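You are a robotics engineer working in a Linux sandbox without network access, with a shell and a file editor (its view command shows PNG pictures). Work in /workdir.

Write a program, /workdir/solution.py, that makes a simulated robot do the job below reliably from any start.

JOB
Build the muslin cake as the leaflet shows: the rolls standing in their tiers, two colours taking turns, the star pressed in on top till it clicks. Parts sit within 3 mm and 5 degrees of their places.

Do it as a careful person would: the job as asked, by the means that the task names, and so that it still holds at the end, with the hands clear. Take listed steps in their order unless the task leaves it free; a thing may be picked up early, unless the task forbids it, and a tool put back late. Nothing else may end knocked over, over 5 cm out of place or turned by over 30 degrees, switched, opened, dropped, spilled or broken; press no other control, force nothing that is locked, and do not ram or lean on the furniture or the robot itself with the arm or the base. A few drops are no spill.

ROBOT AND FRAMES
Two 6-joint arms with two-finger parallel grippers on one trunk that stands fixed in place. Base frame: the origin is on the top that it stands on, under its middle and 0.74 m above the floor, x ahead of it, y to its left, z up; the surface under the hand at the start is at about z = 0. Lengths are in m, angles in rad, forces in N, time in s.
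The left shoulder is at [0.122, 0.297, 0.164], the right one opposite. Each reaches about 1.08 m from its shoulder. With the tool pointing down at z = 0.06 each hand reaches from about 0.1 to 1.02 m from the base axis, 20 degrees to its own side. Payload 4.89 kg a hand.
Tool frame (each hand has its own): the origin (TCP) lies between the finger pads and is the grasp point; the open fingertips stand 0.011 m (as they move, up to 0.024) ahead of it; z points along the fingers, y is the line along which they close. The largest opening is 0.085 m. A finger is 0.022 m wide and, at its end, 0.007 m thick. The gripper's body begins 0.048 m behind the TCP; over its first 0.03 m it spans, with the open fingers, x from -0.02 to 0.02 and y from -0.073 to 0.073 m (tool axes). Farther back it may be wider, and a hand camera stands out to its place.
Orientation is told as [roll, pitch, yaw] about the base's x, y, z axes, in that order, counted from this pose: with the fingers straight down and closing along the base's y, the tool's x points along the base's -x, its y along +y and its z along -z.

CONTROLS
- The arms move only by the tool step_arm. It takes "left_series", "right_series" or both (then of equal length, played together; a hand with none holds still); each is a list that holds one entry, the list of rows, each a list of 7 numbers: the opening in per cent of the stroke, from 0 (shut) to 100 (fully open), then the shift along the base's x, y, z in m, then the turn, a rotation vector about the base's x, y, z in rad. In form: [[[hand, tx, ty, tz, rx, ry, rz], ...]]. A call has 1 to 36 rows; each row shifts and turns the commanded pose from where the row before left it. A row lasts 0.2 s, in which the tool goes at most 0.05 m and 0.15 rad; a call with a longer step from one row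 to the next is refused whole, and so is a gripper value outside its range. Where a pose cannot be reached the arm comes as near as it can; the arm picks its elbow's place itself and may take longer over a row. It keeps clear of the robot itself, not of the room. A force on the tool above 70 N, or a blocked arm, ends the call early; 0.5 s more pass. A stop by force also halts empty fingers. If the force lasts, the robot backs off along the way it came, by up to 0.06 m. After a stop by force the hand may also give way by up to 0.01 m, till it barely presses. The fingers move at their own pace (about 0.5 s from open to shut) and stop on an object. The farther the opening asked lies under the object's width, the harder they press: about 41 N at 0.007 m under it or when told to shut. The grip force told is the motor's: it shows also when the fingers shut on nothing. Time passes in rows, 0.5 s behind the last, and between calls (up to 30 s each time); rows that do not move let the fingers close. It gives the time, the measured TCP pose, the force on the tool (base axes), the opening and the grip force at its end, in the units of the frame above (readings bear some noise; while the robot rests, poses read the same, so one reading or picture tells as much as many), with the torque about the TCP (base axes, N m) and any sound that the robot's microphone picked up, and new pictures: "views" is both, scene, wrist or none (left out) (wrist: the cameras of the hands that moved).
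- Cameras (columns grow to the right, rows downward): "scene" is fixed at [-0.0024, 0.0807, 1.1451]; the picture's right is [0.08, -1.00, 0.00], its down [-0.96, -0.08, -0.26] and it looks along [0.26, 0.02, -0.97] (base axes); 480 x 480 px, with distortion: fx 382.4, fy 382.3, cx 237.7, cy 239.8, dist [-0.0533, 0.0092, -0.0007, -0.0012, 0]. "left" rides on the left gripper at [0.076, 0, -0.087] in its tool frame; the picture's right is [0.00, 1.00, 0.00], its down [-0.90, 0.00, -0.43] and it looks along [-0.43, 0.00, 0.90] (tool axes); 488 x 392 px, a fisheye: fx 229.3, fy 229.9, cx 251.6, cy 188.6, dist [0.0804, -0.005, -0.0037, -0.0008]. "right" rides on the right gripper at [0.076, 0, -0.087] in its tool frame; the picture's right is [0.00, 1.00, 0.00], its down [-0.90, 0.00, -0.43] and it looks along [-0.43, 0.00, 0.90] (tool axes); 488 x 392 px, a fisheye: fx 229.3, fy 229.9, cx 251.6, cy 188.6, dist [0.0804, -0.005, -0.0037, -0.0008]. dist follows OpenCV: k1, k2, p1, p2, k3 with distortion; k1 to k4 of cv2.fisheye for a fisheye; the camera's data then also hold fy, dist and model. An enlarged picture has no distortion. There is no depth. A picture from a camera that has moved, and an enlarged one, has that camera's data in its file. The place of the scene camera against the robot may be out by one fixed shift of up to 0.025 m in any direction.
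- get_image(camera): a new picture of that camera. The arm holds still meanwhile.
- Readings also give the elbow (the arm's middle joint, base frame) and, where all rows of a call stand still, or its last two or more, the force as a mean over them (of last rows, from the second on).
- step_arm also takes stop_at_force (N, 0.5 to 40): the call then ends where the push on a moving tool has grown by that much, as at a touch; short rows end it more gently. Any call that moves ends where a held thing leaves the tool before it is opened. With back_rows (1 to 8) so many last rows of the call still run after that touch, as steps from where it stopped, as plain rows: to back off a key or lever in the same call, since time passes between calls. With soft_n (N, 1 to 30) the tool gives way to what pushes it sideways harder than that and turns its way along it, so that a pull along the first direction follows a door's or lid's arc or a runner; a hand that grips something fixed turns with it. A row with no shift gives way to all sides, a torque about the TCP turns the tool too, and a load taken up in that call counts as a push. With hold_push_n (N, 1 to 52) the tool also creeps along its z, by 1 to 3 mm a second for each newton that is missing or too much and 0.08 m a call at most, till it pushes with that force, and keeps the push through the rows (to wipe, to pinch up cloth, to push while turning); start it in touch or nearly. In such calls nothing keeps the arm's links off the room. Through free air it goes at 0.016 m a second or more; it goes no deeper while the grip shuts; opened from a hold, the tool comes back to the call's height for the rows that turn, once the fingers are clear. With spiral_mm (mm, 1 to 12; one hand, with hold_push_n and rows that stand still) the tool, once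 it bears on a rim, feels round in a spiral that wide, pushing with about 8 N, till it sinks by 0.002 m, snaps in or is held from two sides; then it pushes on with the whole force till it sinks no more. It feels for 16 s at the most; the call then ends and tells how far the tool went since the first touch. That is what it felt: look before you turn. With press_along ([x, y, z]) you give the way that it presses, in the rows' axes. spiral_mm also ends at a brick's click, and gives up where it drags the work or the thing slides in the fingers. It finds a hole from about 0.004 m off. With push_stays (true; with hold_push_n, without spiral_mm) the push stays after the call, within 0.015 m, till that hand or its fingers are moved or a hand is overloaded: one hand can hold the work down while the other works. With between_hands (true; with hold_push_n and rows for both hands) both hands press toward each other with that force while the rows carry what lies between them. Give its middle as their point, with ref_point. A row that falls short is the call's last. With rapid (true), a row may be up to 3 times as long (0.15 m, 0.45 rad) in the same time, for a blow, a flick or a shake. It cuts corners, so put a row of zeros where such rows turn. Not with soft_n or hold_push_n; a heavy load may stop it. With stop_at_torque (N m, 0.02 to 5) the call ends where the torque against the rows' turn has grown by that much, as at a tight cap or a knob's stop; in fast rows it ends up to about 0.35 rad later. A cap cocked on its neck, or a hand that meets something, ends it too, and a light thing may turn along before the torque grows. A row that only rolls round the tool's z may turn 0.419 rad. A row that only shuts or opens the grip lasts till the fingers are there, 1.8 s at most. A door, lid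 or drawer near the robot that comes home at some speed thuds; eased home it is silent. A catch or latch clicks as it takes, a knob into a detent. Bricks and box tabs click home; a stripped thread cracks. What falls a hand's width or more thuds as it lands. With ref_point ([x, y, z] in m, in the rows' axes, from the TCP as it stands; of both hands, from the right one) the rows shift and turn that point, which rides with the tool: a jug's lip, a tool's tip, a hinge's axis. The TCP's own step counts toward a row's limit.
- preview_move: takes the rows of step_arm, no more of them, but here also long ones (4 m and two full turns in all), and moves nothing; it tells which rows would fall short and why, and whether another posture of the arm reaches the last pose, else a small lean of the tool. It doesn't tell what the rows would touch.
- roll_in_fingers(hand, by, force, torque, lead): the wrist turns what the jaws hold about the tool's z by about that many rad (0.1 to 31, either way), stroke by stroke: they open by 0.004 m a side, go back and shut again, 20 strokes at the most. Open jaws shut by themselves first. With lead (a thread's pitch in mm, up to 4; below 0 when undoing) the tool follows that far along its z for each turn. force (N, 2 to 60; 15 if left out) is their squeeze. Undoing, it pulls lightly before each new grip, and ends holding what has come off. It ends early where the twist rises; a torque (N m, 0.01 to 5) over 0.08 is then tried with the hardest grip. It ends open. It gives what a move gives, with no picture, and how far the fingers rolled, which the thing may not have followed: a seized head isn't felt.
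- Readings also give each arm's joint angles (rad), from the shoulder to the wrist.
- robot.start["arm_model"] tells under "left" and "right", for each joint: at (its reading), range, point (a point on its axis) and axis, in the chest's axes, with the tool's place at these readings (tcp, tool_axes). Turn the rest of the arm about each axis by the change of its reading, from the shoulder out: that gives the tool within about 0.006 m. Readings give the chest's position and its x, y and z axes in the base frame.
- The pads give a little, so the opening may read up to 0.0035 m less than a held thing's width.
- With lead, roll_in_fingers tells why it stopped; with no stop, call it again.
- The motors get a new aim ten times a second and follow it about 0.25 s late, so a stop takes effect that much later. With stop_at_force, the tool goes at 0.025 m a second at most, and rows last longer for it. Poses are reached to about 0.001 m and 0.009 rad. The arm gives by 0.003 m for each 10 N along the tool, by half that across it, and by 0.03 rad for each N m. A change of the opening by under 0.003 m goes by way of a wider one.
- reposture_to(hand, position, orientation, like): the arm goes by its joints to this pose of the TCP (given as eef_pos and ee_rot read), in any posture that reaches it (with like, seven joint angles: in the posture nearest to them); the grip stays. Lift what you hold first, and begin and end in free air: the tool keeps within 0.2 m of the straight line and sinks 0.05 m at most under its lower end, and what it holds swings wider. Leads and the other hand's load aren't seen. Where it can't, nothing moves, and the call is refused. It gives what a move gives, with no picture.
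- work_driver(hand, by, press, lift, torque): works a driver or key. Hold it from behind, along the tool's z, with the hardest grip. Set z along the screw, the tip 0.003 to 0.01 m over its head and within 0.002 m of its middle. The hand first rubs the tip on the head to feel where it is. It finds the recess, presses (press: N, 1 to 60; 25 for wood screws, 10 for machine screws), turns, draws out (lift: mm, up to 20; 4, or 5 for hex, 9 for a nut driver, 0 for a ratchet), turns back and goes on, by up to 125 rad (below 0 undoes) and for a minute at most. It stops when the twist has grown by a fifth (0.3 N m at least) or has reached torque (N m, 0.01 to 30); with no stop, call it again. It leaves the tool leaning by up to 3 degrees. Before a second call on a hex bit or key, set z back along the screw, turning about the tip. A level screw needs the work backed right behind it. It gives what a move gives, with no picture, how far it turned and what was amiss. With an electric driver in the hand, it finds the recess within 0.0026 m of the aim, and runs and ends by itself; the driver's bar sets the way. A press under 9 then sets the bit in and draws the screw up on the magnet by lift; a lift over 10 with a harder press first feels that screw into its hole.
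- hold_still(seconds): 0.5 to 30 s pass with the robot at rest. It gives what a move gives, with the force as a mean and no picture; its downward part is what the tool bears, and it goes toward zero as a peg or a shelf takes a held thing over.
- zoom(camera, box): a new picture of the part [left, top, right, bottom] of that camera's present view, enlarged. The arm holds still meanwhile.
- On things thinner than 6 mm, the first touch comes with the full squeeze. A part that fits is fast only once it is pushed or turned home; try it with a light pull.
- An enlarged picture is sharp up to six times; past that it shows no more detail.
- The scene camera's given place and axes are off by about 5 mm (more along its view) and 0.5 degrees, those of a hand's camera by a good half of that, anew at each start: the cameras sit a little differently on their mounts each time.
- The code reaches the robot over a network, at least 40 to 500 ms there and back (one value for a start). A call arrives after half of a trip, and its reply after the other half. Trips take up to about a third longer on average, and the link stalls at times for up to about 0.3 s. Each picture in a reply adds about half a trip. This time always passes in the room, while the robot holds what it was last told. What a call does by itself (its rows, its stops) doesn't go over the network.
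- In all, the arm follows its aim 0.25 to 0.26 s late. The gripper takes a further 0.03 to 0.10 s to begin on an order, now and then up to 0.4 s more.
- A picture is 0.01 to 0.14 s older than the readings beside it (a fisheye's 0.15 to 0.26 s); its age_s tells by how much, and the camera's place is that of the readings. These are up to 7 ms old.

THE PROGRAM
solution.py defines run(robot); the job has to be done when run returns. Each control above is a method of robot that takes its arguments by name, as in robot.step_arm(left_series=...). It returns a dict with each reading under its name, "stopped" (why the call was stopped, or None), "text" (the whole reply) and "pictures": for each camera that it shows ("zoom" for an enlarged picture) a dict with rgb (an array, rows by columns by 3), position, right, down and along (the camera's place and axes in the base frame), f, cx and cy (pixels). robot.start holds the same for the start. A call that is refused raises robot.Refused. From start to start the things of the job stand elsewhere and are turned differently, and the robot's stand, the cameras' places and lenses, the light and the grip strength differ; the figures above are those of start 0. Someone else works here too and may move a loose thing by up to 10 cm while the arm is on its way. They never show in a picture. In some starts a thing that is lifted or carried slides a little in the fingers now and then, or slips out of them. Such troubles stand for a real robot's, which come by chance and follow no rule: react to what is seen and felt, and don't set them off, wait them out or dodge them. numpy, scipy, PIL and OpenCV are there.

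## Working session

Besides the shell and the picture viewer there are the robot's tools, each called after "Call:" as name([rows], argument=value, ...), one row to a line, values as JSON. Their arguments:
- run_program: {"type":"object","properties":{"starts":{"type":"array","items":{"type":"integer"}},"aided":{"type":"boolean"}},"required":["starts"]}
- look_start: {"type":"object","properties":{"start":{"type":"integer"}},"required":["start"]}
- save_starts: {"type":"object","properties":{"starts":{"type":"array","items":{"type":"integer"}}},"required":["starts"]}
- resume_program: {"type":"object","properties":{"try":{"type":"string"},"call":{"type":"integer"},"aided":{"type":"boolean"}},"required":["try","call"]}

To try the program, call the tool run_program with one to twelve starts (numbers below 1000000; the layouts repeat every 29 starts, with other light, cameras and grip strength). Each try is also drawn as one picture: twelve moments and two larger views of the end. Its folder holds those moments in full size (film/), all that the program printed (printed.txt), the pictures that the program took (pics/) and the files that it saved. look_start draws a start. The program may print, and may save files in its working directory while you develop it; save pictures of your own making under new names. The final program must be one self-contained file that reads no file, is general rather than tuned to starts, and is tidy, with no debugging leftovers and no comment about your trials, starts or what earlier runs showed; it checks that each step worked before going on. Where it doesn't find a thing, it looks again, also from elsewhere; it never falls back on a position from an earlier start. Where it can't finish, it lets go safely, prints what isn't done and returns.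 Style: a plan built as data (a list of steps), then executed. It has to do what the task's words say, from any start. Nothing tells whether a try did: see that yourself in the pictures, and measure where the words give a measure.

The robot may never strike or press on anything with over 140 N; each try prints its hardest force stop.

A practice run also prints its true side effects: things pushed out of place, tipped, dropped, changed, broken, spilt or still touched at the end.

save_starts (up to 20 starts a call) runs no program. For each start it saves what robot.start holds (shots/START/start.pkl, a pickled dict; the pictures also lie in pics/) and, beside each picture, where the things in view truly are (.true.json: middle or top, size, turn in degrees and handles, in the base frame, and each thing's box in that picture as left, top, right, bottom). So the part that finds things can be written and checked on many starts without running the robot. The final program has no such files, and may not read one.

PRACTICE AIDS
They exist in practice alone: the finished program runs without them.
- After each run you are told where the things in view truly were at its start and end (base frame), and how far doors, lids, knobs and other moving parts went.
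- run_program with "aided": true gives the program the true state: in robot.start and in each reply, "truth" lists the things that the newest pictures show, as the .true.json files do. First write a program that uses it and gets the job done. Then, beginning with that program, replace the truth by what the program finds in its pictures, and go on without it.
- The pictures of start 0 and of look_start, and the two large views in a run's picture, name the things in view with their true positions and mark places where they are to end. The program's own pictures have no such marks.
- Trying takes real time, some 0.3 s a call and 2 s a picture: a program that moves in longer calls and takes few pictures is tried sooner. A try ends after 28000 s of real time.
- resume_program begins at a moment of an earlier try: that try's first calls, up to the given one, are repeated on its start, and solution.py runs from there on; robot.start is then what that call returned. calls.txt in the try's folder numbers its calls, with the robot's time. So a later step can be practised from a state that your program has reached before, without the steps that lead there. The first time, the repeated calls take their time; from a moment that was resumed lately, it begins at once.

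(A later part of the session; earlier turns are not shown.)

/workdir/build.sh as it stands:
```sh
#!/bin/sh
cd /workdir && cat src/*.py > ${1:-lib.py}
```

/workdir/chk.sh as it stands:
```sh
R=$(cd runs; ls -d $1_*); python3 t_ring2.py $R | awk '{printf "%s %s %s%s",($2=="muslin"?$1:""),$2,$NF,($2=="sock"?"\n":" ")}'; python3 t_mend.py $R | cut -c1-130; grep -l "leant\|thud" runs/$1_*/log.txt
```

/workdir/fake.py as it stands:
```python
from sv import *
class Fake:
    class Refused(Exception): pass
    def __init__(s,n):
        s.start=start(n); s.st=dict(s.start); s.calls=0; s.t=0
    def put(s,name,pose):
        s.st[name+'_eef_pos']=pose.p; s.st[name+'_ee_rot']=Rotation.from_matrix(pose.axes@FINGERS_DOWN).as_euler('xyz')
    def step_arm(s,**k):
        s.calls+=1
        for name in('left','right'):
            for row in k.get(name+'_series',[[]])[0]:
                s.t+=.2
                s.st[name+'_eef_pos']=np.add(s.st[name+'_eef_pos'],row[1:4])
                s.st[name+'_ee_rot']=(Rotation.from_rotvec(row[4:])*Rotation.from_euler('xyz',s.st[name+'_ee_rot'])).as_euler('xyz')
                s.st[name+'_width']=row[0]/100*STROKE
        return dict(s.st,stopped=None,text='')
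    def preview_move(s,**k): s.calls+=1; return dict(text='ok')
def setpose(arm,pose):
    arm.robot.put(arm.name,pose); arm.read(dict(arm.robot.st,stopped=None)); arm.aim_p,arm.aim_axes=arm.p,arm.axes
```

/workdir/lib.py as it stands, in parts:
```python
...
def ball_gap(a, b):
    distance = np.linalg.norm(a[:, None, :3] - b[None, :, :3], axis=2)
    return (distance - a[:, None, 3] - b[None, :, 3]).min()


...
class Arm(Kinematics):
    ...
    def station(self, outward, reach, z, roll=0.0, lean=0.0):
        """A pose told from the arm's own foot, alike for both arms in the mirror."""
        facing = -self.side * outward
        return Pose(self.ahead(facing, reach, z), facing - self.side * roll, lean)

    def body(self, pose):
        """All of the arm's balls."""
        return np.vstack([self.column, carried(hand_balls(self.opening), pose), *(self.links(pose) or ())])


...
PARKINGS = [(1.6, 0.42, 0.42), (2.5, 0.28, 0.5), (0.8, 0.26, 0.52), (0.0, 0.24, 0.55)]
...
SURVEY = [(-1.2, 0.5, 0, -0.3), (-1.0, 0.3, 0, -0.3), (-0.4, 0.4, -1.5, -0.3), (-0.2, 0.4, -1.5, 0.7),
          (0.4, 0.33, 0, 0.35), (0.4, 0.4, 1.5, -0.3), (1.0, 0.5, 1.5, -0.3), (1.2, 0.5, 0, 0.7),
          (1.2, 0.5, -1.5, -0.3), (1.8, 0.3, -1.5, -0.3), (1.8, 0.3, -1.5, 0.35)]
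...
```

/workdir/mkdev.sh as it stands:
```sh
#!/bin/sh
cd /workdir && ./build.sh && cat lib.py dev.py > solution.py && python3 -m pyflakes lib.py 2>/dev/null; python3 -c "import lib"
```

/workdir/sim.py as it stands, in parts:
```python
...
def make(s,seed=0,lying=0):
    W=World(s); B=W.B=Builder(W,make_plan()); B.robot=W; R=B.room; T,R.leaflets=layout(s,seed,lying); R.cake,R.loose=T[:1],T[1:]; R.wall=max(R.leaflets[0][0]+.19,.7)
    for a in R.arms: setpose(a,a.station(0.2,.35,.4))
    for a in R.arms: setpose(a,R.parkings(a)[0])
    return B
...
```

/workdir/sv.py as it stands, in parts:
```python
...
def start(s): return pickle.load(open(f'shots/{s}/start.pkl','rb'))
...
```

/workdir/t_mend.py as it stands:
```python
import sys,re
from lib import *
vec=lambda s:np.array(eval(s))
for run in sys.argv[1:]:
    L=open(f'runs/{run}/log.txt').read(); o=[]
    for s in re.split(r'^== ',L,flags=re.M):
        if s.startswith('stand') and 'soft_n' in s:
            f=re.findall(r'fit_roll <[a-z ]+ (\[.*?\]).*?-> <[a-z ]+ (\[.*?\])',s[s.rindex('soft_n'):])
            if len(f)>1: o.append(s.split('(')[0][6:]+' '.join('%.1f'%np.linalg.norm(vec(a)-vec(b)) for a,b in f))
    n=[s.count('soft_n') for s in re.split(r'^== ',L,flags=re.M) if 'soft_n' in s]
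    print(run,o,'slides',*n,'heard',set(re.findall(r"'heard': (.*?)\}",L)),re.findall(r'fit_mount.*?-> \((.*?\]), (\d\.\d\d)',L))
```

Call:
run_program(starts=[92,90,93,96,97,98])

```text
start 92: the program ran to its end; ended at 1224 s after 766 calls; force stops 0; side effects: none; picture: runs/034_start92/film.png
truly, at the start (base frame, m): cake board middle [0.174, -0.105, 0.059], turned 92.0 degrees; rolled muslin middle [0.503, -0.035, 0.038], turned -39.0 degrees; rolled muslin middle [0.287, 0.133, 0.038], turned 103.0 degrees; rolled muslin middle [0.237, 0.217, 0.038], turned 175.0 degrees; rolled muslin middle [0.297, 0.397, 0.038], turned 2.0 degrees; rolled muslin middle [0.217, 0.36, 0.038], turned 119.0 degrees; rolled muslin middle [0.236, 0.285, 0.038], turned 168.0 degrees; wide cake tier middle [0.475, 0.209, 0.04], turned -90.0 degrees; rolled face cloth middle [0.149, 0.041, 0.029], turned 114.0 degrees; rolled face cloth middle [0.354, -0.26, 0.029], turned -125.0 degrees; rolled face cloth middle [0.242, -0.31, 0.029], turned -48.0 degrees; rolled face cloth middle [0.389, -0.053, 0.029], turned 144.0 degrees; rolled face cloth middle [0.405, -0.198, 0.029], turned -170.0 degrees; narrow cake tier middle [0.483, -0.237, 0.025], turned -92.0 degrees; rolled sock middle [0.306, -0.403, 0.022], turned 109.0 degrees; rolled sock middle [0.353, -0.403, 0.022], turned -98.0 degrees
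truly, at the end (base frame, m): cake board middle [0.174, -0.104, 0.059], turned 92.0 degrees; rolled muslin middle [0.196, -0.143, 0.062], turned -42.0 degrees; rolled muslin middle [0.15, -0.143, 0.062], turned 100.0 degrees; rolled muslin middle [0.129, -0.104, 0.062], turned 157.0 degrees; rolled muslin middle [0.218, -0.104, 0.062], turned 150.0 degrees; wide cake tier middle [0.174, -0.105, 0.141], turned -90.0 degrees; rolled face cloth middle [0.139, -0.105, 0.134], turned 111.0 degrees; rolled face cloth middle [0.207, -0.105, 0.134], turned -128.0 degrees; rolled face cloth middle [0.19, -0.134, 0.134], turned -112.0 degrees; rolled face cloth middle [0.157, -0.134, 0.134], turned 142.0 degrees; rolled face cloth middle [0.19, -0.075, 0.134], turned -104.0 degrees; rolled face cloth middle [0.157, -0.075, 0.134], turned -170.0 degrees; narrow cake tier middle [0.174, -0.105, 0.189], turned -92.0 degrees; rolled sock middle [0.149, -0.106, 0.19], turned 107.0 degrees; rolled sock middle [0.166, -0.128, 0.19], turned -89.0 degrees; rolled sock middle [0.193, -0.119, 0.19], turned -31.0 degrees
The cake is built.

start 90: the program ran to its end; ended at 1157 s after 743 calls; force stops 0; side effects: none; picture: runs/034_start90/film.png
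truly, at the start (base frame, m): cake board middle [0.32, 0.07, 0.059], turned -90.0 degrees; rolled muslin middle [0.279, 0.523, 0.038], turned -73.0 degrees; rolled muslin middle [0.285, 0.294, 0.038], turned -43.0 degrees; rolled muslin middle [0.161, 0.163, 0.038], turned -178.0 degrees; rolled muslin middle [0.309, 0.43, 0.038], turned 55.0 degrees; rolled muslin middle [0.482, 0.198, 0.038], turned -34.0 degrees; rolled muslin middle [0.204, 0.367, 0.038], turned -174.0 degrees; wide cake tier middle [0.414, 0.313, 0.04], turned 178.0 degrees; rolled face cloth middle [0.349, 0.218, 0.029], turned 94.0 degrees; rolled face cloth middle [0.31, -0.14, 0.029], turned -18.0 degrees; rolled face cloth middle [0.386, -0.245, 0.029], turned -154.0 degrees; rolled face cloth middle [0.515, 0.08, 0.029], turned -116.0 degrees; rolled face cloth middle [0.481, -0.069, 0.029], turned 51.0 degrees; rolled face cloth middle [0.22, -0.078, 0.029], turned 56.0 degrees; narrow cake tier middle [0.191, -0.25, 0.025], turned -116.0 degrees; rolled sock middle [0.405, -0.317, 0.022], turned 35.0 degrees
truly, at the end (base frame, m): cake board middle [0.32, 0.07, 0.059], turned -90.0 degrees; rolled muslin middle [0.343, 0.108, 0.062], turned -82.0 degrees; rolled muslin middle [0.298, 0.031, 0.062], turned -46.0 degrees; rolled muslin middle [0.275, 0.069, 0.062], turned 178.0 degrees; rolled muslin middle [0.365, 0.07, 0.062], turned 57.0 degrees; rolled muslin middle [0.344, 0.031, 0.062], turned -38.0 degrees; rolled muslin middle [0.299, 0.109, 0.062], turned 178.0 degrees; wide cake tier middle [0.32, 0.07, 0.141], turned 178.0 degrees; rolled face cloth middle [0.286, 0.069, 0.134], turned 92.0 degrees; rolled face cloth middle [0.304, 0.1, 0.134], turned -4.0 degrees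; rolled face cloth middle [0.338, 0.1, 0.134], turned -157.0 degrees; rolled face cloth middle [0.354, 0.07, 0.134], turned -120.0 degrees; rolled face cloth middle [0.337, 0.041, 0.134], turned 48.0 degrees; rolled face cloth middle [0.304, 0.041, 0.134], turned 54.0 degrees; narrow cake tier middle [0.32, 0.071, 0.189], turned -117.0 degrees; rolled sock middle [0.34, 0.057, 0.19], turned 42.0 degrees
The cake is built.

start 93: the program ran to its end; ended at 1095 s after 699 calls; force stops 0; side effects: none; picture: runs/034_start93/film.png
truly, at the start (base frame, m): cake board middle [0.326, 0.097, 0.059], turned -97.0 degrees; rolled muslin middle [0.511, 0.053, 0.038], turned 168.0 degrees; rolled muslin middle [0.471, 0.548, 0.038], turned -49.0 degrees; rolled muslin middle [0.51, 0.224, 0.038], turned -165.0 degrees; rolled muslin middle [0.145, 0.246, 0.038], turned -34.0 degrees; rolled muslin middle [0.269, 0.389, 0.038], turned -9.0 degrees; rolled muslin middle [0.593, 0.394, 0.038], turned 68.0 degrees; wide cake tier middle [0.346, 0.283, 0.04], turned -81.0 degrees; rolled face cloth middle [0.159, 0.076, 0.029], turned 18.0 degrees; rolled face cloth middle [0.496, -0.185, 0.029], turned -69.0 degrees; rolled face cloth middle [0.415, -0.156, 0.029], turned 9.0 degrees; rolled face cloth middle [0.104, -0.073, 0.029], turned 78.0 degrees; rolled face cloth middle [0.31, -0.083, 0.029], turned -88.0 degrees; rolled face cloth middle [0.348, -0.333, 0.029], turned -50.0 degrees; narrow cake tier middle [0.522, -0.336, 0.025], turned 51.0 degrees; rolled sock middle [0.43, -0.231, 0.022], turned 157.0 degrees
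truly, at the end (base frame, m): cake board middle [0.326, 0.097, 0.059], turned -97.0 degrees; rolled muslin middle [0.282, 0.097, 0.062], turned 165.0 degrees; rolled muslin middle [0.304, 0.136, 0.062], turned -49.0 degrees; rolled muslin middle [0.348, 0.057, 0.062], turned -168.0 degrees; rolled muslin middle [0.304, 0.058, 0.062], turned -21.0 degrees; rolled muslin middle [0.348, 0.137, 0.062], turned -13.0 degrees; rolled muslin middle [0.371, 0.097, 0.062], turned 65.0 degrees; wide cake tier middle [0.327, 0.098, 0.141], turned -81.0 degrees; rolled face cloth middle [0.293, 0.098, 0.134], turned 16.0 degrees; rolled face cloth middle [0.361, 0.098, 0.134], turned -73.0 degrees; rolled face cloth middle [0.344, 0.128, 0.134], turned 7.0 degrees; rolled face cloth middle [0.31, 0.069, 0.134], turned 76.0 degrees; rolled face cloth middle [0.344, 0.068, 0.134], turned -91.0 degrees; rolled face cloth middle [0.31, 0.127, 0.134], turned -111.0 degrees; narrow cake tier middle [0.327, 0.098, 0.189], turned 51.0 degrees; rolled sock middle [0.346, 0.112, 0.19], turned 161.0 degrees
The cake is built.

start 96: the program ran to its end; ended at 1293 s after 845 calls; force stops 0; side effects: none; picture: runs/034_start96/film.png
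truly, at the start (base frame, m): cake board middle [0.327, 0.387, 0.059], turned -95.0 degrees; rolled muslin middle [0.172, 0.321, 0.038], turned -92.0 degrees; rolled muslin middle [0.332, 0.559, 0.038], turned 124.0 degrees; rolled muslin middle [0.603, 0.706, 0.038], turned 85.0 degrees; rolled muslin middle [0.302, 0.693, 0.038], turned -179.0 degrees; rolled muslin middle [0.173, 0.579, 0.038], turned 155.0 degrees; rolled muslin middle [0.09, 0.659, 0.038], turned -149.0 degrees; wide cake tier middle [0.458, 0.611, 0.04], turned -86.0 degrees; rolled face cloth middle [0.479, 0.437, 0.029], turned 51.0 degrees; rolled face cloth middle [0.44, 0.055, 0.029], turned 180.0 degrees; rolled face cloth middle [0.486, 0.245, 0.029], turned 179.0 degrees; rolled face cloth middle [0.496, -0.002, 0.029], turned 113.0 degrees; rolled face cloth middle [0.113, -0.047, 0.029], turned 43.0 degrees; rolled face cloth middle [0.279, 0.042, 0.029], turned 139.0 degrees; narrow cake tier middle [0.291, 0.172, 0.025], turned 138.0 degrees; rolled sock middle [0.426, -0.091, 0.022], turned -154.0 degrees
truly, at the end (base frame, m): cake board middle [0.328, 0.387, 0.059], turned -95.0 degrees; rolled muslin middle [0.37, 0.402, 0.062], turned 125.0 degrees; rolled muslin middle [0.336, 0.43, 0.062], turned 92.0 degrees; rolled muslin middle [0.293, 0.414, 0.062], turned -175.0 degrees; rolled muslin middle [0.285, 0.371, 0.062], turned 151.0 degrees; rolled muslin middle [0.32, 0.341, 0.062], turned -145.0 degrees; wide cake tier middle [0.328, 0.386, 0.141], turned -89.0 degrees; rolled face cloth middle [0.295, 0.373, 0.134], turned 58.0 degrees; rolled face cloth middle [0.322, 0.352, 0.134], turned -178.0 degrees; rolled face cloth middle [0.302, 0.407, 0.134], turned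 118.0 degrees; rolled face cloth middle [0.335, 0.419, 0.134], turned 150.0 degrees; rolled face cloth middle [0.361, 0.399, 0.134], turned 142.0 degrees; narrow cake tier middle [0.328, 0.386, 0.189], turned 139.0 degrees; rolled sock middle [0.313, 0.403, 0.19], turned -148.0 degrees; rolled sock middle [0.342, 0.405, 0.19], turned 160.0 degrees; rolled sock middle [0.329, 0.361, 0.19], turned -122.0 degrees
move the parts that the cake would cut off: the blue muslin is not where it was
The cake is built.

start 97: the program ran to its end; ended at 1259 s after 792 calls; force stops 0; side effects: none; picture: runs/034_start97/film.png
truly, at the start (base frame, m): cake board middle [0.229, 0.075, 0.059], turned -69.0 degrees; rolled muslin middle [0.173, 0.306, 0.038], turned 14.0 degrees; rolled muslin middle [0.469, 0.214, 0.038], turned 139.0 degrees; rolled muslin middle [0.445, 0.119, 0.038], turned 108.0 degrees; rolled muslin middle [0.341, 0.302, 0.038], turned 178.0 degrees; rolled muslin middle [0.637, 0.332, 0.038], turned 38.0 degrees; rolled muslin middle [0.167, 0.382, 0.038], turned 102.0 degrees; wide cake tier middle [0.466, 0.323, 0.04], turned -91.0 degrees; rolled face cloth middle [0.424, -0.132, 0.029], turned 9.0 degrees; rolled face cloth middle [0.293, -0.23, 0.029], turned 72.0 degrees; rolled face cloth middle [0.357, -0.348, 0.029], turned 117.0 degrees; rolled face cloth middle [0.26, -0.133, 0.029], turned -107.0 degrees; rolled face cloth middle [0.511, -0.165, 0.029], turned -163.0 degrees; rolled face cloth middle [0.23, -0.24, 0.029], turned -3.0 degrees; narrow cake tier middle [0.474, -0.015, 0.025], turned 137.0 degrees; rolled sock middle [0.261, -0.293, 0.022], turned -132.0 degrees
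truly, at the end (base frame, m): cake board middle [0.228, 0.075, 0.059], turned -69.0 degrees; rolled muslin middle [0.251, 0.037, 0.062], turned 101.0 degrees; rolled muslin middle [0.273, 0.075, 0.062], turned 136.0 degrees; rolled muslin middle [0.184, 0.074, 0.062], turned 105.0 degrees; rolled muslin middle [0.205, 0.036, 0.062], turned 175.0 degrees; rolled muslin middle [0.252, 0.114, 0.062], turned 34.0 degrees; rolled muslin middle [0.205, 0.113, 0.062], turned 133.0 degrees; wide cake tier middle [0.228, 0.075, 0.141], turned -91.0 degrees; rolled face cloth middle [0.194, 0.075, 0.134], turned 7.0 degrees; rolled face cloth middle [0.263, 0.075, 0.134], turned 69.0 degrees; rolled face cloth middle [0.245, 0.105, 0.134], turned 144.0 degrees; rolled face cloth middle [0.211, 0.045, 0.134], turned -109.0 degrees; rolled face cloth middle [0.245, 0.046, 0.134], turned -166.0 degrees; rolled face cloth middle [0.21, 0.106, 0.134], turned -4.0 degrees; narrow cake tier middle [0.227, 0.075, 0.189], turned 138.0 degrees; rolled sock middle [0.22, 0.053, 0.19], turned -122.0 degrees
stand muslin 6 (white) in the board: the fingers did not get down to the white muslin
The cake is built.

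start 98: the program ran to its end; ended at 1443 s after 796 calls; force stops 0; side effects: none; picture: runs/034_start98/film.png
truly, at the start (base frame, m): cake board middle [0.32, 0.02, 0.059], turned -90.0 degrees; rolled muslin middle [0.465, -0.02, 0.038], turned 162.0 degrees; rolled muslin middle [0.107, 0.044, 0.038], turned 96.0 degrees; rolled muslin middle [0.535, 0.332, 0.038], turned -66.0 degrees; rolled muslin middle [0.243, 0.174, 0.038], turned -110.0 degrees; rolled muslin middle [0.356, 0.388, 0.038], turned 75.0 degrees; rolled muslin middle [0.468, 0.15, 0.038], turned -117.0 degrees; wide cake tier middle [0.36, 0.223, 0.04], turned 85.0 degrees; rolled face cloth middle [0.086, -0.133, 0.029], turned 54.0 degrees; rolled face cloth middle [0.215, -0.158, 0.029], turned 88.0 degrees; rolled face cloth middle [0.325, -0.324, 0.029], turned -27.0 degrees; rolled face cloth middle [0.18, -0.018, 0.029], turned 69.0 degrees; rolled face cloth middle [0.088, -0.237, 0.029], turned -173.0 degrees; rolled face cloth middle [0.269, -0.222, 0.029], turned -10.0 degrees; narrow cake tier middle [0.464, -0.138, 0.025], turned -89.0 degrees; rolled sock middle [0.404, -0.261, 0.022], turned 166.0 degrees
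truly, at the end (base frame, m): cake board middle [0.298, -0.056, 0.059], turned -88.0 degrees; rolled muslin middle [0.253, -0.057, 0.062], turned 151.0 degrees; rolled muslin middle [0.275, -0.095, 0.062], turned -12.0 degrees; rolled muslin middle [0.322, -0.019, 0.062], turned -70.0 degrees; rolled muslin middle [0.343, -0.057, 0.062], turned -115.0 degrees; rolled muslin middle [0.321, -0.095, 0.062], turned 71.0 degrees; rolled muslin middle [0.277, -0.018, 0.062], turned -116.0 degrees; wide cake tier middle [0.298, -0.057, 0.141], turned 89.0 degrees; rolled face cloth middle [0.264, -0.058, 0.134], turned 51.0 degrees; rolled face cloth middle [0.332, -0.056, 0.134], turned 84.0 degrees; rolled face cloth middle [0.282, -0.087, 0.134], turned 126.0 degrees; rolled face cloth middle [0.315, -0.027, 0.134], turned -131.0 degrees; rolled face cloth middle [0.281, -0.028, 0.134], turned -4.0 degrees; narrow cake tier middle [0.298, -0.057, 0.189], turned -90.0 degrees; rolled sock middle [0.291, -0.08, 0.19], turned 175.0 degrees; rolled sock middle [0.274, -0.058, 0.19], turned 100.0 degrees
stand muslin 1 (blue) in the board: the cake is not where it was
The cake is built.
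```

```bash
cd /workdir; grep -h SHADOW runs/034_*/log.txt | cut -c1-150; grep "fit_mount" runs/034_start92/log.txt | cut -c1-170|head -4; sh chk.sh 034 | cut -c1-150; grep -B12 -A6 "SETBACK" runs/034_start97/log.txt | cut -c1-200
```

```text
SHADOW stand muslin 5 (blue) in the board right [-2.7, -1.9, -3.1, 4.5, 3.4, 2.3] [-2.7, -1.8, -3.3, 4.2, 3.9, -0.4]
SHADOW stand face cloth 4 (green) in the wide tier left [1.1, -0.7, -1.7, 1.6, -2.1, -2.5] [1.2, -0.4, -1.1, 2.8, -3.6, 2.6]
SHADOW stand sock 4 (pink) in the narrow tier left [1.1, -0.7, -1.7, 1.6, -2.1, -2.5] [0.5, -0.7, -0.7, 2.7, -1.2, -1.4]
SHADOW press the star in right [-2.7, -1.9, -3.1, 4.5, 3.4, 2.3] [-2.0, -2.7, -3.0, 2.1, 2.0, 2.2]
SHADOW stand muslin 5 (blue) in the board left [0.3, -0.3, -2.6, -1.9, 1.0, -4.2] [0.4, -0.1, -2.1, -0.4, -0.4, -3.6]
SHADOW stand face cloth 4 (green) in the wide tier right [3.8, 0.3, 3.5, 1.0, 1.1, 1.1] [3.4, -0.1, 3.8, -0.0, 3.1, 1.6]
SHADOW stand sock 4 (pink) in the narrow tier right [3.8, 0.3, 3.5, 1.0, 1.1, 1.1] [0.0, 0.0, 0.0, 0.0, 0.0, 0.0]
SHADOW press the star in right [3.8, 0.3, 3.5, 1.0, 1.1, 1.1] [4.2, -0.6, 4.2, 0.0, -0.7, 0.1]
SHADOW stand muslin 5 (blue) in the board left [-0.4, 0.8, -0.3, 3.6, 2.7, -1.6] [-0.7, 0.5, 0.2, 2.8, 2.3, -2.0]
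SHADOW stand face cloth 4 (green) in the wide tier left [-0.4, 0.8, -0.3, 3.6, 2.7, -1.6] [-0.2, -0.5, 0.0, -0.8, -1.4, 2.9]
SHADOW stand sock 4 (pink) in the narrow tier right [0.5, 0.4, -1.8, -0.8, 1.4, -1.8] [0.4, 0.2, -1.1, 0.7, 1.0, -1.9]
SHADOW press the star in right [0.5, 0.4, -1.8, -0.8, 1.4, -1.8] [0.3, 0.9, -1.3, 0.4, 1.8, -1.8]
SHADOW stand muslin 5 (blue) in the board left [2.4, 0.9, -0.2, 1.8, 4.8, 0.8] [2.2, 0.9, -0.3, 2.7, 3.0, 1.3]
SHADOW stand face cloth 4 (green) in the wide tier left [2.4, 0.9, -0.2, 1.8, 4.8, 0.8] [3.0, 0.8, 0.0, 1.4, 1.5, 1.5]
SHADOW stand sock 4 (pink) in the narrow tier left [2.4, 0.9, -0.2, 1.8, 4.8, 0.8] [3.1, 0.6, -0.5, 2.1, 0.6, 1.4]
SHADOW press the star in left [2.4, 0.9, -0.2, 1.8, 4.8, 0.8] [2.9, 0.8, 0.0, 0.4, 2.9, 0.6]
SHADOW stand muslin 5 (blue) in the board right [1.8, -1.4, 5.4, 0.8, -3.0, 2.8] [1.9, -1.3, 5.8, -0.9, -2.5, 2.4]
SHADOW stand face cloth 4 (green) in the wide tier left [0.4, -0.2, 0.6, -1.2, -2.2, 0.5] [0.2, -0.9, 0.8, -3.7, -0.3, -2.0]
SHADOW stand sock 4 (pink) in the narrow tier right [1.8, -1.4, 5.4, 0.8, -3.0, 2.8] [1.5, -0.7, 6.2, 2.5, -0.9, -1.3]
SHADOW press the star in right [1.8, -1.4, 5.4, 0.8, -3.0, 2.8] [1.8, -1.9, 6.5, -0.3, -2.3, 1.1]
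SHADOW stand muslin 5 (blue) in the board left [-0.2, -2.0, -2.7, 0.2, -0.2, 0.9] [-0.7, -1.8, -3.1, 0.3, 2.5, -6.3]
SHADOW stand face cloth 4 (green) in the wide tier right [-2.4, 0.5, 2.1, -0.8, -1.7, 6.2] [-2.2, 0.8, 2.1, 0.3, -2.4, 3.5]
SHADOW stand sock 4 (pink) in the narrow tier left [-0.2, -2.0, -2.7, 0.2, -0.2, 0.9] [0.0, -1.8, -2.6, 1.1, -1.9, 3.2]
SHADOW press the star in left [-0.2, -2.0, -2.7, 0.2, -0.2, 0.9] [-1.5, -2.2, -2.6, -0.3, 3.6, 1.8]
  fit_mount <board [172.5, -100.0, 0.0] ax[0.0, 0.0] s1.16> -> ([0.3, -0.3, -2.6, -1.9, 1.0, -4.2], 0.41494426111226906) 0.9s 
  fit_mount <board [172.5, -102.5, 0.0] ax[0.0, 0.0] s1.23> -> ([3.8, 0.3, 3.5, 1.0, 1.1, 1.1], 0.5061980235094337) 1.2s 
  fit_mount <board [174.1, -103.7, 0.0] ax[0.0, 0.0] s1.23> -> ([0.4, -0.1, -2.1, -0.4, -0.4, -3.6], 0.4649166269921833) 1.3s 
  fit_mount <wide tier [173.5, -103.9, 100.5] ax[0.0, 0.0] s0.00> -> ([3.4, -0.1, 3.8, -0.0, 3.1, 1.6], 0.601732270178313) 1.1s 
034_start90 muslin 0.6  cloth 1.0  sock 0.8
034_start92 muslin 1.0  cloth 1.0  sock 0.8
034_start93 muslin 1.2  cloth 1.0  sock 1.1
034_start96 muslin 1.1  cloth 1.0  sock 1.2
034_start97 muslin 1.8  cloth 0.8  sock 0.7
034_start98 muslin 1.8  cloth 0.9  sock 1.0
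034_start90 [] slides 2 2 2 2 2 2 1 2 2 2 2 2 2 1 2 2 2 2 2 2 heard {"'snap'"} [('[1.1, -0.7, -1.7, 1.6, -2.1, -2.5]', '0.38'), ('
034_start92 ['sock 3 1.8 0.9'] slides 3 2 2 2 2 2 2 2 2 2 2 2 2 1 2 2 2 2 2 2 heard {"'snap'"} [('[0.3, -0.3, -2.6, -1.9, 1.0, -4.
034_start93 [] slides 2 2 2 2 2 2 2 2 2 2 2 2 2 1 2 2 2 2 2 2 heard {"'snap'"} [('[-0.4, 0.8, -0.3, 3.6, 2.7, -1.6]', '0.49'), ('[
034_start96 [] slides 2 2 3 2 2 2 2 2 2 2 2 2 2 1 2 2 2 2 2 1 heard {"'snap'"} [('[2.4, 0.9, -0.2, 1.8, 4.8, 0.8]', '0.46'), ('[0.
034_start97 [] slides 2 2 2 2 2 2 1 2 2 2 2 2 2 1 2 2 2 2 2 6 heard {"'snap'"} [('[0.4, -0.2, 0.6, -1.2, -2.2, 0.5]', '0.37'), ('[
034_start98 [] slides 2 2 2 2 2 2 3 2 2 2 2 2 2 1 2 2 2 2 2 3 heard {"'snap'"} [('[-0.2, -2.0, -2.7, 0.2, -0.2, 0.9]', '0.41'), ('
    mv 315 l 1 P([252.0, 117.5, 96.4],-1.62,0.00) err [0.0, 0.0, 0.0] [0, 0, 0] F [0.5, 0.2, 0.7] w 49.0    
    mv 316 l 8 P([252.0, 117.5, 127.0],-1.62,0.00) err [0.0, -0.8, 0.6] [0, 0, 0] F [0.9, -0.7, 0.6] w 49.0  stop_at_force   
    mv 317 l 3 P([252.0, 117.5, 153.0],-1.62,0.00) err [-0.2, -0.7, 0.1] [0, 0, 0] F [-0.9, -0.5, 1.4] w 49.0    
    pic 318 left zoom
  fit_roll <blue muslin [251.4, 113.9, 24.0] ax[0.0, 0.0] s0.00> -> <blue muslin [251.2, 112.9, 24.0] ax[0.0, 0.0] s0.85> 0.0s 
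== stand muslin 6 (white) in the board clock 543.8 483.5 cpu 67 wall 440
  choose -> (<white muslin [167.8, 382.9, 0.0] ax[0.0, 0.0] s0.90>, M(-9.6,left,park[181.8, -843.7, 420.0],P([174.4, 381.1, 70.1],2.88,-0.70),None)) 7.4s 
    mv 321 l 36 P([216.6, 369.8, 121.9],2.88,-0.70) err [-0.4, -0.0, 0.6] [1, 2, -2] F [-0.1, 0.0, 0.6] w 58.1    
    pic 322 left zoom
  fit_roll <white muslin [167.8, 382.9, 0.0] ax[0.0, 0.0] s0.90> -> <white muslin [168.0, 380.7, 0.0] ax[0.0, 0.0] s0.75> 0.0s 
    mv 323 l 3 P([200.6, 372.0, 102.0],2.88,-0.70) err [0.0, -0.1, 0.6] [-1, -2, -2] F [-0.8, -0.6, 0.6] w 58.1    
    mv 324 l 10 P([174.6, 379.0, 70.1],2.88,-0.70) err [17.2, -4.7, 21.8] [-1, -2, -4] F [-0.1, 0.5, 0.5] w 58.1  stop_at_force stopped in row 5 (left hand): F  
!! SETBACK ('the fingers did not get down to the white muslin', array([0.16802447, 0.38072871, 0.0375    ]))
    mv 325 l 1 P([191.8, 374.3, 91.9],2.88,-0.70) err [0.0, 0.0, 0.0] [0, 0, 2] F [0.4, 0.0, 0.1] w 63.3    
    mv 326 l 14 P([229.0, 364.2, 137.9],2.88,-0.70) err [-0.1, 0.0, -0.6] [0, 0, 0] F [-0.1, 0.6, 0.3] w 63.3  stop_at_force   
    mv 329 l 39 P([168.0, 339.7, 259.3],4.71,0.20) err [0.3, 0.7, -1.0] [-1, 0, 4] F [1.0, 0.2, -0.3] w 63.3    
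    pic 330 left wide
    mv 332 l 33 P([186.7, 348.3, 259.8],2.09,-0.10) err [0.1, 0.4, -0.7] [-3, 1, -1] F [0.0, -0.1, 0.1] w 63.3    
    pic 333 left wide
```

View /workdir/runs/034_start97/film.png

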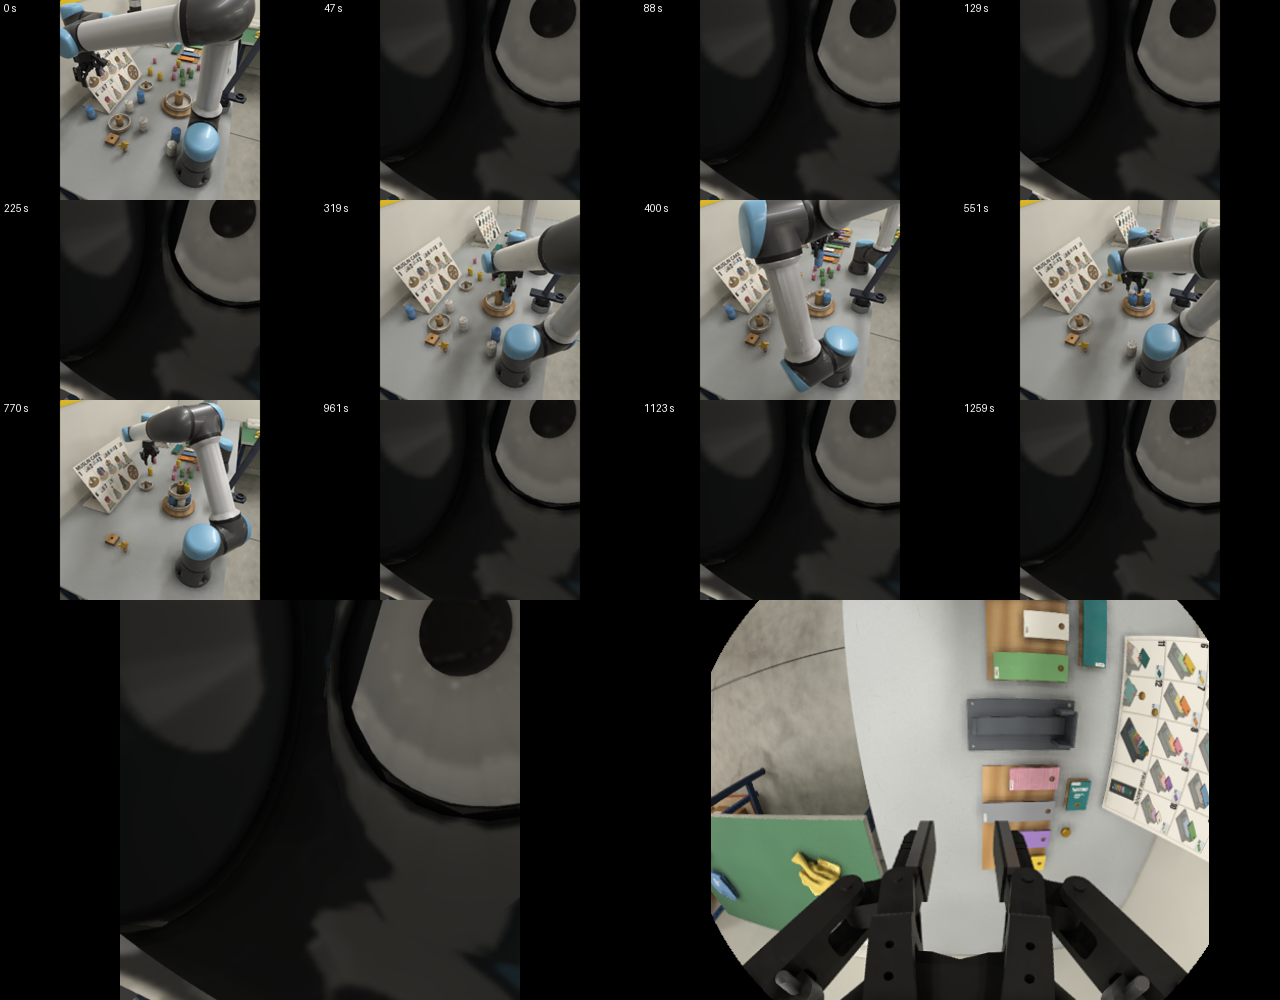

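```bash
cd /workdir && awk '/== press the star/{f=1} f' runs/034_start97/log.txt | awk '/fit_shifted_star/{f=1} f' | cut -c1-210 | head -40
```

```text
  fit_shifted_star <star [228.0, 155.1, 249.3] ax[0.2, -0.1] s0.87> -> <star [228.0, 155.1, 251.1] ax[0.2, -0.1] s0.85> 0.5s 
    mv 771 l 6 P([227.6, 75.7, 292.9],1.57,0.00) err [0.5, -0.3, -1.0] [2, 5, -5] F [-0.6, 0.5, 0.5] w 10.0 G30   
    mv 772 l 5 P([227.6, 75.7, 279.9],1.57,0.00) err [0.5, 0.1, -0.4] [0, 5, -5] F [-0.5, 0.0, -0.5] w 10.0 G30 stop_at_force   
    mv 773 l 9 P([227.6, 75.7, 259.4],1.57,0.00) err [0.3, -0.2, 18.6] [0, 5, -5] F [0.1, -0.7, -0.5] w 10.0 G30 stop_at_force soft_n stopped in row 3 (left hand): F  
    mv 774 l 1 P([227.9, 75.5, 281.0],1.57,0.00) err [0.2, -0.2, -0.0] [0, 4, 0] F [0.5, -0.6, -0.2] w 10.0 G29   
    mv 775 l 1 P([227.1, 76.6, 281.0],1.57,0.00) err [0.5, -0.2, -0.3] [0, 5, -5] F [0.1, -0.1, 0.1] w 10.0 G30 stop_at_force   
    mv 776 l 9 P([227.1, 76.6, 259.2],1.57,0.00) err [0.7, -0.4, 20.1] [2, 5, -5] F [-0.8, 0.9, 0.8] w 10.0 G29 stop_at_force soft_n stopped in row 3 (left hand): F  
    mv 777 l 1 P([227.8, 76.2, 282.3],1.57,-0.00) err [-0.1, 0.2, 0.1] [-2, 5, 0] F [0.4, 0.1, 0.1] w 10.0 G29   
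    mv 778 l 1 P([228.1, 74.8, 282.3],1.57,0.00) err [0.0, 0.4, -0.1] [0, 5, -5] F [0.3, -0.4, 0.2] w 10.0 G30 stop_at_force   
    mv 779 l 10 P([228.1, 74.8, 259.0],1.57,0.00) err [0.1, 0.4, 18.8] [0, 5, -5] F [0.2, 0.0, 0.1] w 10.0 G29 stop_at_force soft_n stopped in row 5 (left hand): F  
    mv 780 l 1 P([228.2, 75.2, 280.8],1.57,0.00) err [0.0, -0.1, 0.7] [0, 4, 0] F [0.5, 0.0, -0.3] w 10.0 G29   
    mv 781 l 1 P([226.6, 75.7, 280.8],1.57,0.00) err [0.3, 0.2, 0.3] [0, 5, -5] F [0.1, 0.4, -0.2] w 10.0 G30 stop_at_force   
    mv 782 l 9 P([226.6, 75.7, 258.6],1.57,0.00) err [0.5, -0.2, 20.7] [0, 5, -5] F [-0.2, 0.7, -0.2] w 10.0 G30 stop_at_force soft_n stopped in row 3 (left hand): F  
    mv 783 l 1 P([227.1, 75.5, 282.3],1.57,0.00) err [-0.2, 0.2, 0.1] [0, 5, 0] F [-0.1, 0.7, -0.3] w 10.0 G30   
    mv 784 l 1 P([227.1, 74.8, 282.3],1.57,0.00) err [0.3, -0.2, -0.2] [0, 5, -5] F [0.7, 0.5, 0.6] w 10.0 G29 stop_at_force   
    mv 785 l 10 P([227.1, 74.8, 259.1],1.57,0.00) err [0.0, -0.8, 6.2] [0, 4, -5] F [0.9, 0.1, 0.8] w 10.0 G30 stop_at_force soft_n stopped in row 9 (left hand): F {'heard': 'snap'} 
    mv 786 l 4 P([227.1, 74.0, 258.9],1.57,0.00) err [0.1, 0.0, 6.5] [0, 4, 0] F [0.6, -0.7, 1.7] w 10.0 G30 stop_at_force soft_n stopped in row 3 (left hand): F  
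    mv 787 l 1 P([227.2, 74.0, 265.4],1.57,0.00) err [-0.1, 0.0, -0.1] [0, 4, 0] F [-0.1, -0.3, 0.4] w 15.0    
    mv 788 l 11 P([227.2, 74.0, 309.7],1.57,0.00) err [-0.4, 0.5, 0.4] [0, 4, 0] F [-0.1, -1.0, -0.2] w 15.0  stop_at_force   
    mv 789 l 3 P([227.2, 74.0, 335.7],1.57,0.00) err [-0.1, 0.4, -0.1] [0, 4, 0] F [-0.2, -0.4, 0.5] w 15.0    
    pic 790 left zoom
  fit_star <star [227.6, 75.7, 201.0] ax[0.0, 0.0] s0.00> -> <star [226.7, 75.1, 201.0] ax[0.0, 0.0] s0.93> 0.5s 
== take the hands clear clock 1252.2 1211.1 cpu 104 wall 948
    mv 792 l 28 P([181.8, 843.7, 420.0],1.60,0.00) err [0.5, 0.4, -0.2] [0, 0, -1] F [-0.5, 1.3, 0.0] w 15.0    
loose
   <board [227.6, 75.7, 0.0] ax[0.0, 0.0] s1.32>
   <blue muslin [182.2, 75.5, 24.0] ax[0.0, 0.0] s0.00>
   <white muslin [204.9, 36.3, 24.0] ax[0.0, 0.0] s0.00>
   <blue muslin [250.3, 36.3, 24.0] ax[0.0, 0.0] s0.00>
   <white muslin [273.0, 75.6, 24.0] ax[0.0, 0.0] s0.00>
   <blue muslin [250.4, 114.9, 24.0] ax[0.0, 0.0] s0.00>
   <white muslin [204.9, 115.0, 24.0] ax[0.0, 0.0] s0.00>
   <wide tier [227.6, 75.7, 100.5] ax[0.0, 0.0] s0.00>
   <yellow face cloth [193.2, 75.5, 104.7] ax[0.0, 0.0] s0.00>
   <green face cloth [210.4, 45.8, 104.7] ax[0.0, 0.0] s0.00>
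   <yellow face cloth [244.8, 45.9, 104.7] ax[0.0, 0.0] s0.00>
   <green face cloth [262.0, 75.6, 104.7] ax[0.0, 0.0] s0.00>
   <yellow face cloth [244.9, 105.4, 104.7] ax[0.0, 0.0] s0.00>
   <green face cloth [210.4, 105.5, 104.7] ax[0.0, 0.0] s0.00>
   <narrow tier [227.6, 75.7, 164.0] ax[0.0, 0.0] s0.00>
```

```bash
cd /workdir && cat > t_sc.py <<'EOF'
from sim import *
for s in range(20):
    B=make(s); R=B.room; c=np.array(B.robot.start['pictures']['scene']['position'])
    out=[]
    for a in R.arms:
        g=[ball_gap(a.body(a.station(*p)),np.array([[*c,0]])) for p in PARKINGS]
        sv=min(ball_gap(a.body(a.station(o,r,.33,ro,le)),np.array([[*c,0]])) for o,r,ro,le in SURVEY)
        out.append(f"{a.name} park {np.round(g,2)} survey {sv:.2f}")
    print(s,np.round(c,2),*out)
EOF
python3 t_sc.py
```

```text
0 [-0.    0.08  1.15] left park [0.57 0.56 0.53 0.4 ] survey 0.53 right park [0.65 0.67 0.59 0.5 ] survey 0.53
1 [-0.1   0.06  0.83] left park [0.35 0.39 0.28 0.28] survey 0.27 right park [0.44 0.49 0.34 0.36] survey 0.27
2 [0.09 0.16 1.1 ] left park [0.49 0.48 0.42 0.3 ] survey 0.46 right park [0.66 0.67 0.59 0.5 ] survey 0.49
3 [-0.1   0.08  1.42] left park [0.83 0.76 0.77 0.67] survey 0.79 right park [0.89 0.86 0.86 0.73] survey 0.81
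4 [-0.02 -0.01  1.16] left park [0.63 0.63 0.59 0.47] survey 0.55 right park [0.62 0.61 0.58 0.46] survey 0.55
5 [ 0.08 -0.19  1.12] left park [0.71 0.71 0.63 0.55] survey 0.53 right park [0.5  0.48 0.42 0.31] survey 0.48
6 [-0.12  0.    1.17] left park [0.65 0.63 0.61 0.51] survey 0.58 right park [0.65 0.63 0.61 0.52] survey 0.58
7 [-0.4  -1.44  0.72] left park [1.8  1.8  1.64 1.68] survey 1.44 right park [0.78 0.77 1.01 1.01] survey 0.78
8 [-0.01  0.11  1.13] left park [0.54 0.53 0.51 0.38] survey 0.50 right park [0.65 0.67 0.59 0.51] survey 0.52
9 [-0.05  0.52  1.5 ] left park [0.82 0.71 0.72 0.71] survey 0.85 right park [1.21 1.23 1.13 1.05] survey 1.01
10 [0.01 0.83 0.55] left park [0.1  0.09 0.34 0.37] survey 0.07 right park [1.12 1.1  0.96 1.04] survey 0.73
11 [0.1  0.32 1.05] left park [0.41 0.36 0.3  0.23] survey 0.41 right park [0.76 0.75 0.65 0.62] survey 0.51
12 [0.11 0.87 0.45] left park [0.01 0.21 0.37 0.45] survey 0.07 right park [1.17 1.13 1.   1.1 ] survey 0.75
13 [0.07 0.32 1.11] left park [0.47 0.41 0.36 0.29] survey 0.47 right park [0.79 0.79 0.69 0.65] survey 0.56
14 [0.02 0.16 1.06] left park [0.45 0.44 0.42 0.29] survey 0.42 right park [0.64 0.66 0.56 0.5 ] survey 0.46
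15 [0.06 0.05 1.14] left park [0.57 0.57 0.52 0.39] survey 0.52 right park [0.62 0.63 0.57 0.45] survey 0.51
16 [ 0.08 -0.33  1.08] left park [0.78 0.78 0.68 0.64] survey 0.54 right park [0.43 0.38 0.33 0.26] survey 0.43
17 [0.11 0.2  1.1 ] left park [0.47 0.46 0.38 0.28] survey 0.46 right park [0.7  0.69 0.61 0.54] survey 0.50
18 [-0.05  0.41  1.47] left park [0.82 0.69 0.71 0.68] survey 0.82 right park [1.11 1.13 1.04 0.95] survey 0.94
19 [0.06 0.   1.17] left park [0.62 0.63 0.58 0.44] survey 0.55 right park [0.62 0.63 0.58 0.45] survey 0.55
```

```bash
cd /workdir && python3 -c "
from PIL import Image
M=Image.new('RGB',(1280,800))
for k,r in enumerate(('034_start93','034_start98')):
    im=Image.open(f'runs/{r}/film.png'); M.paste(im.crop((0,600,1280,1000)),(0,400*k))
M.save('pics/a.png')"
```

```text
(no output)
```

View /workdir/pics/a.png

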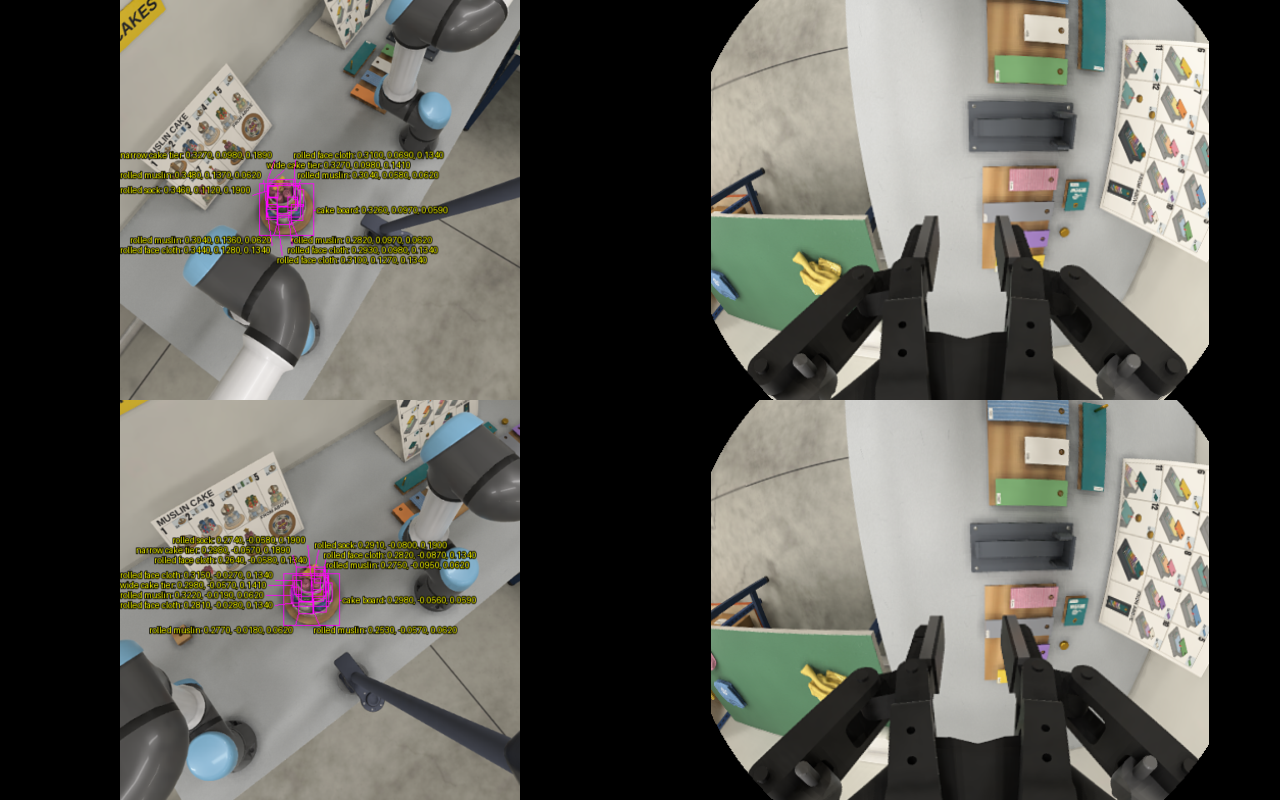

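```bash
cd /workdir && ./mkdev.sh && rm -rf src_034 && cp -r src src_034; du -sh runs; df -h /workdir | tail -1
```

```text
8.8G	runs
/dev/vda        252G   11G   71G  13% /
```

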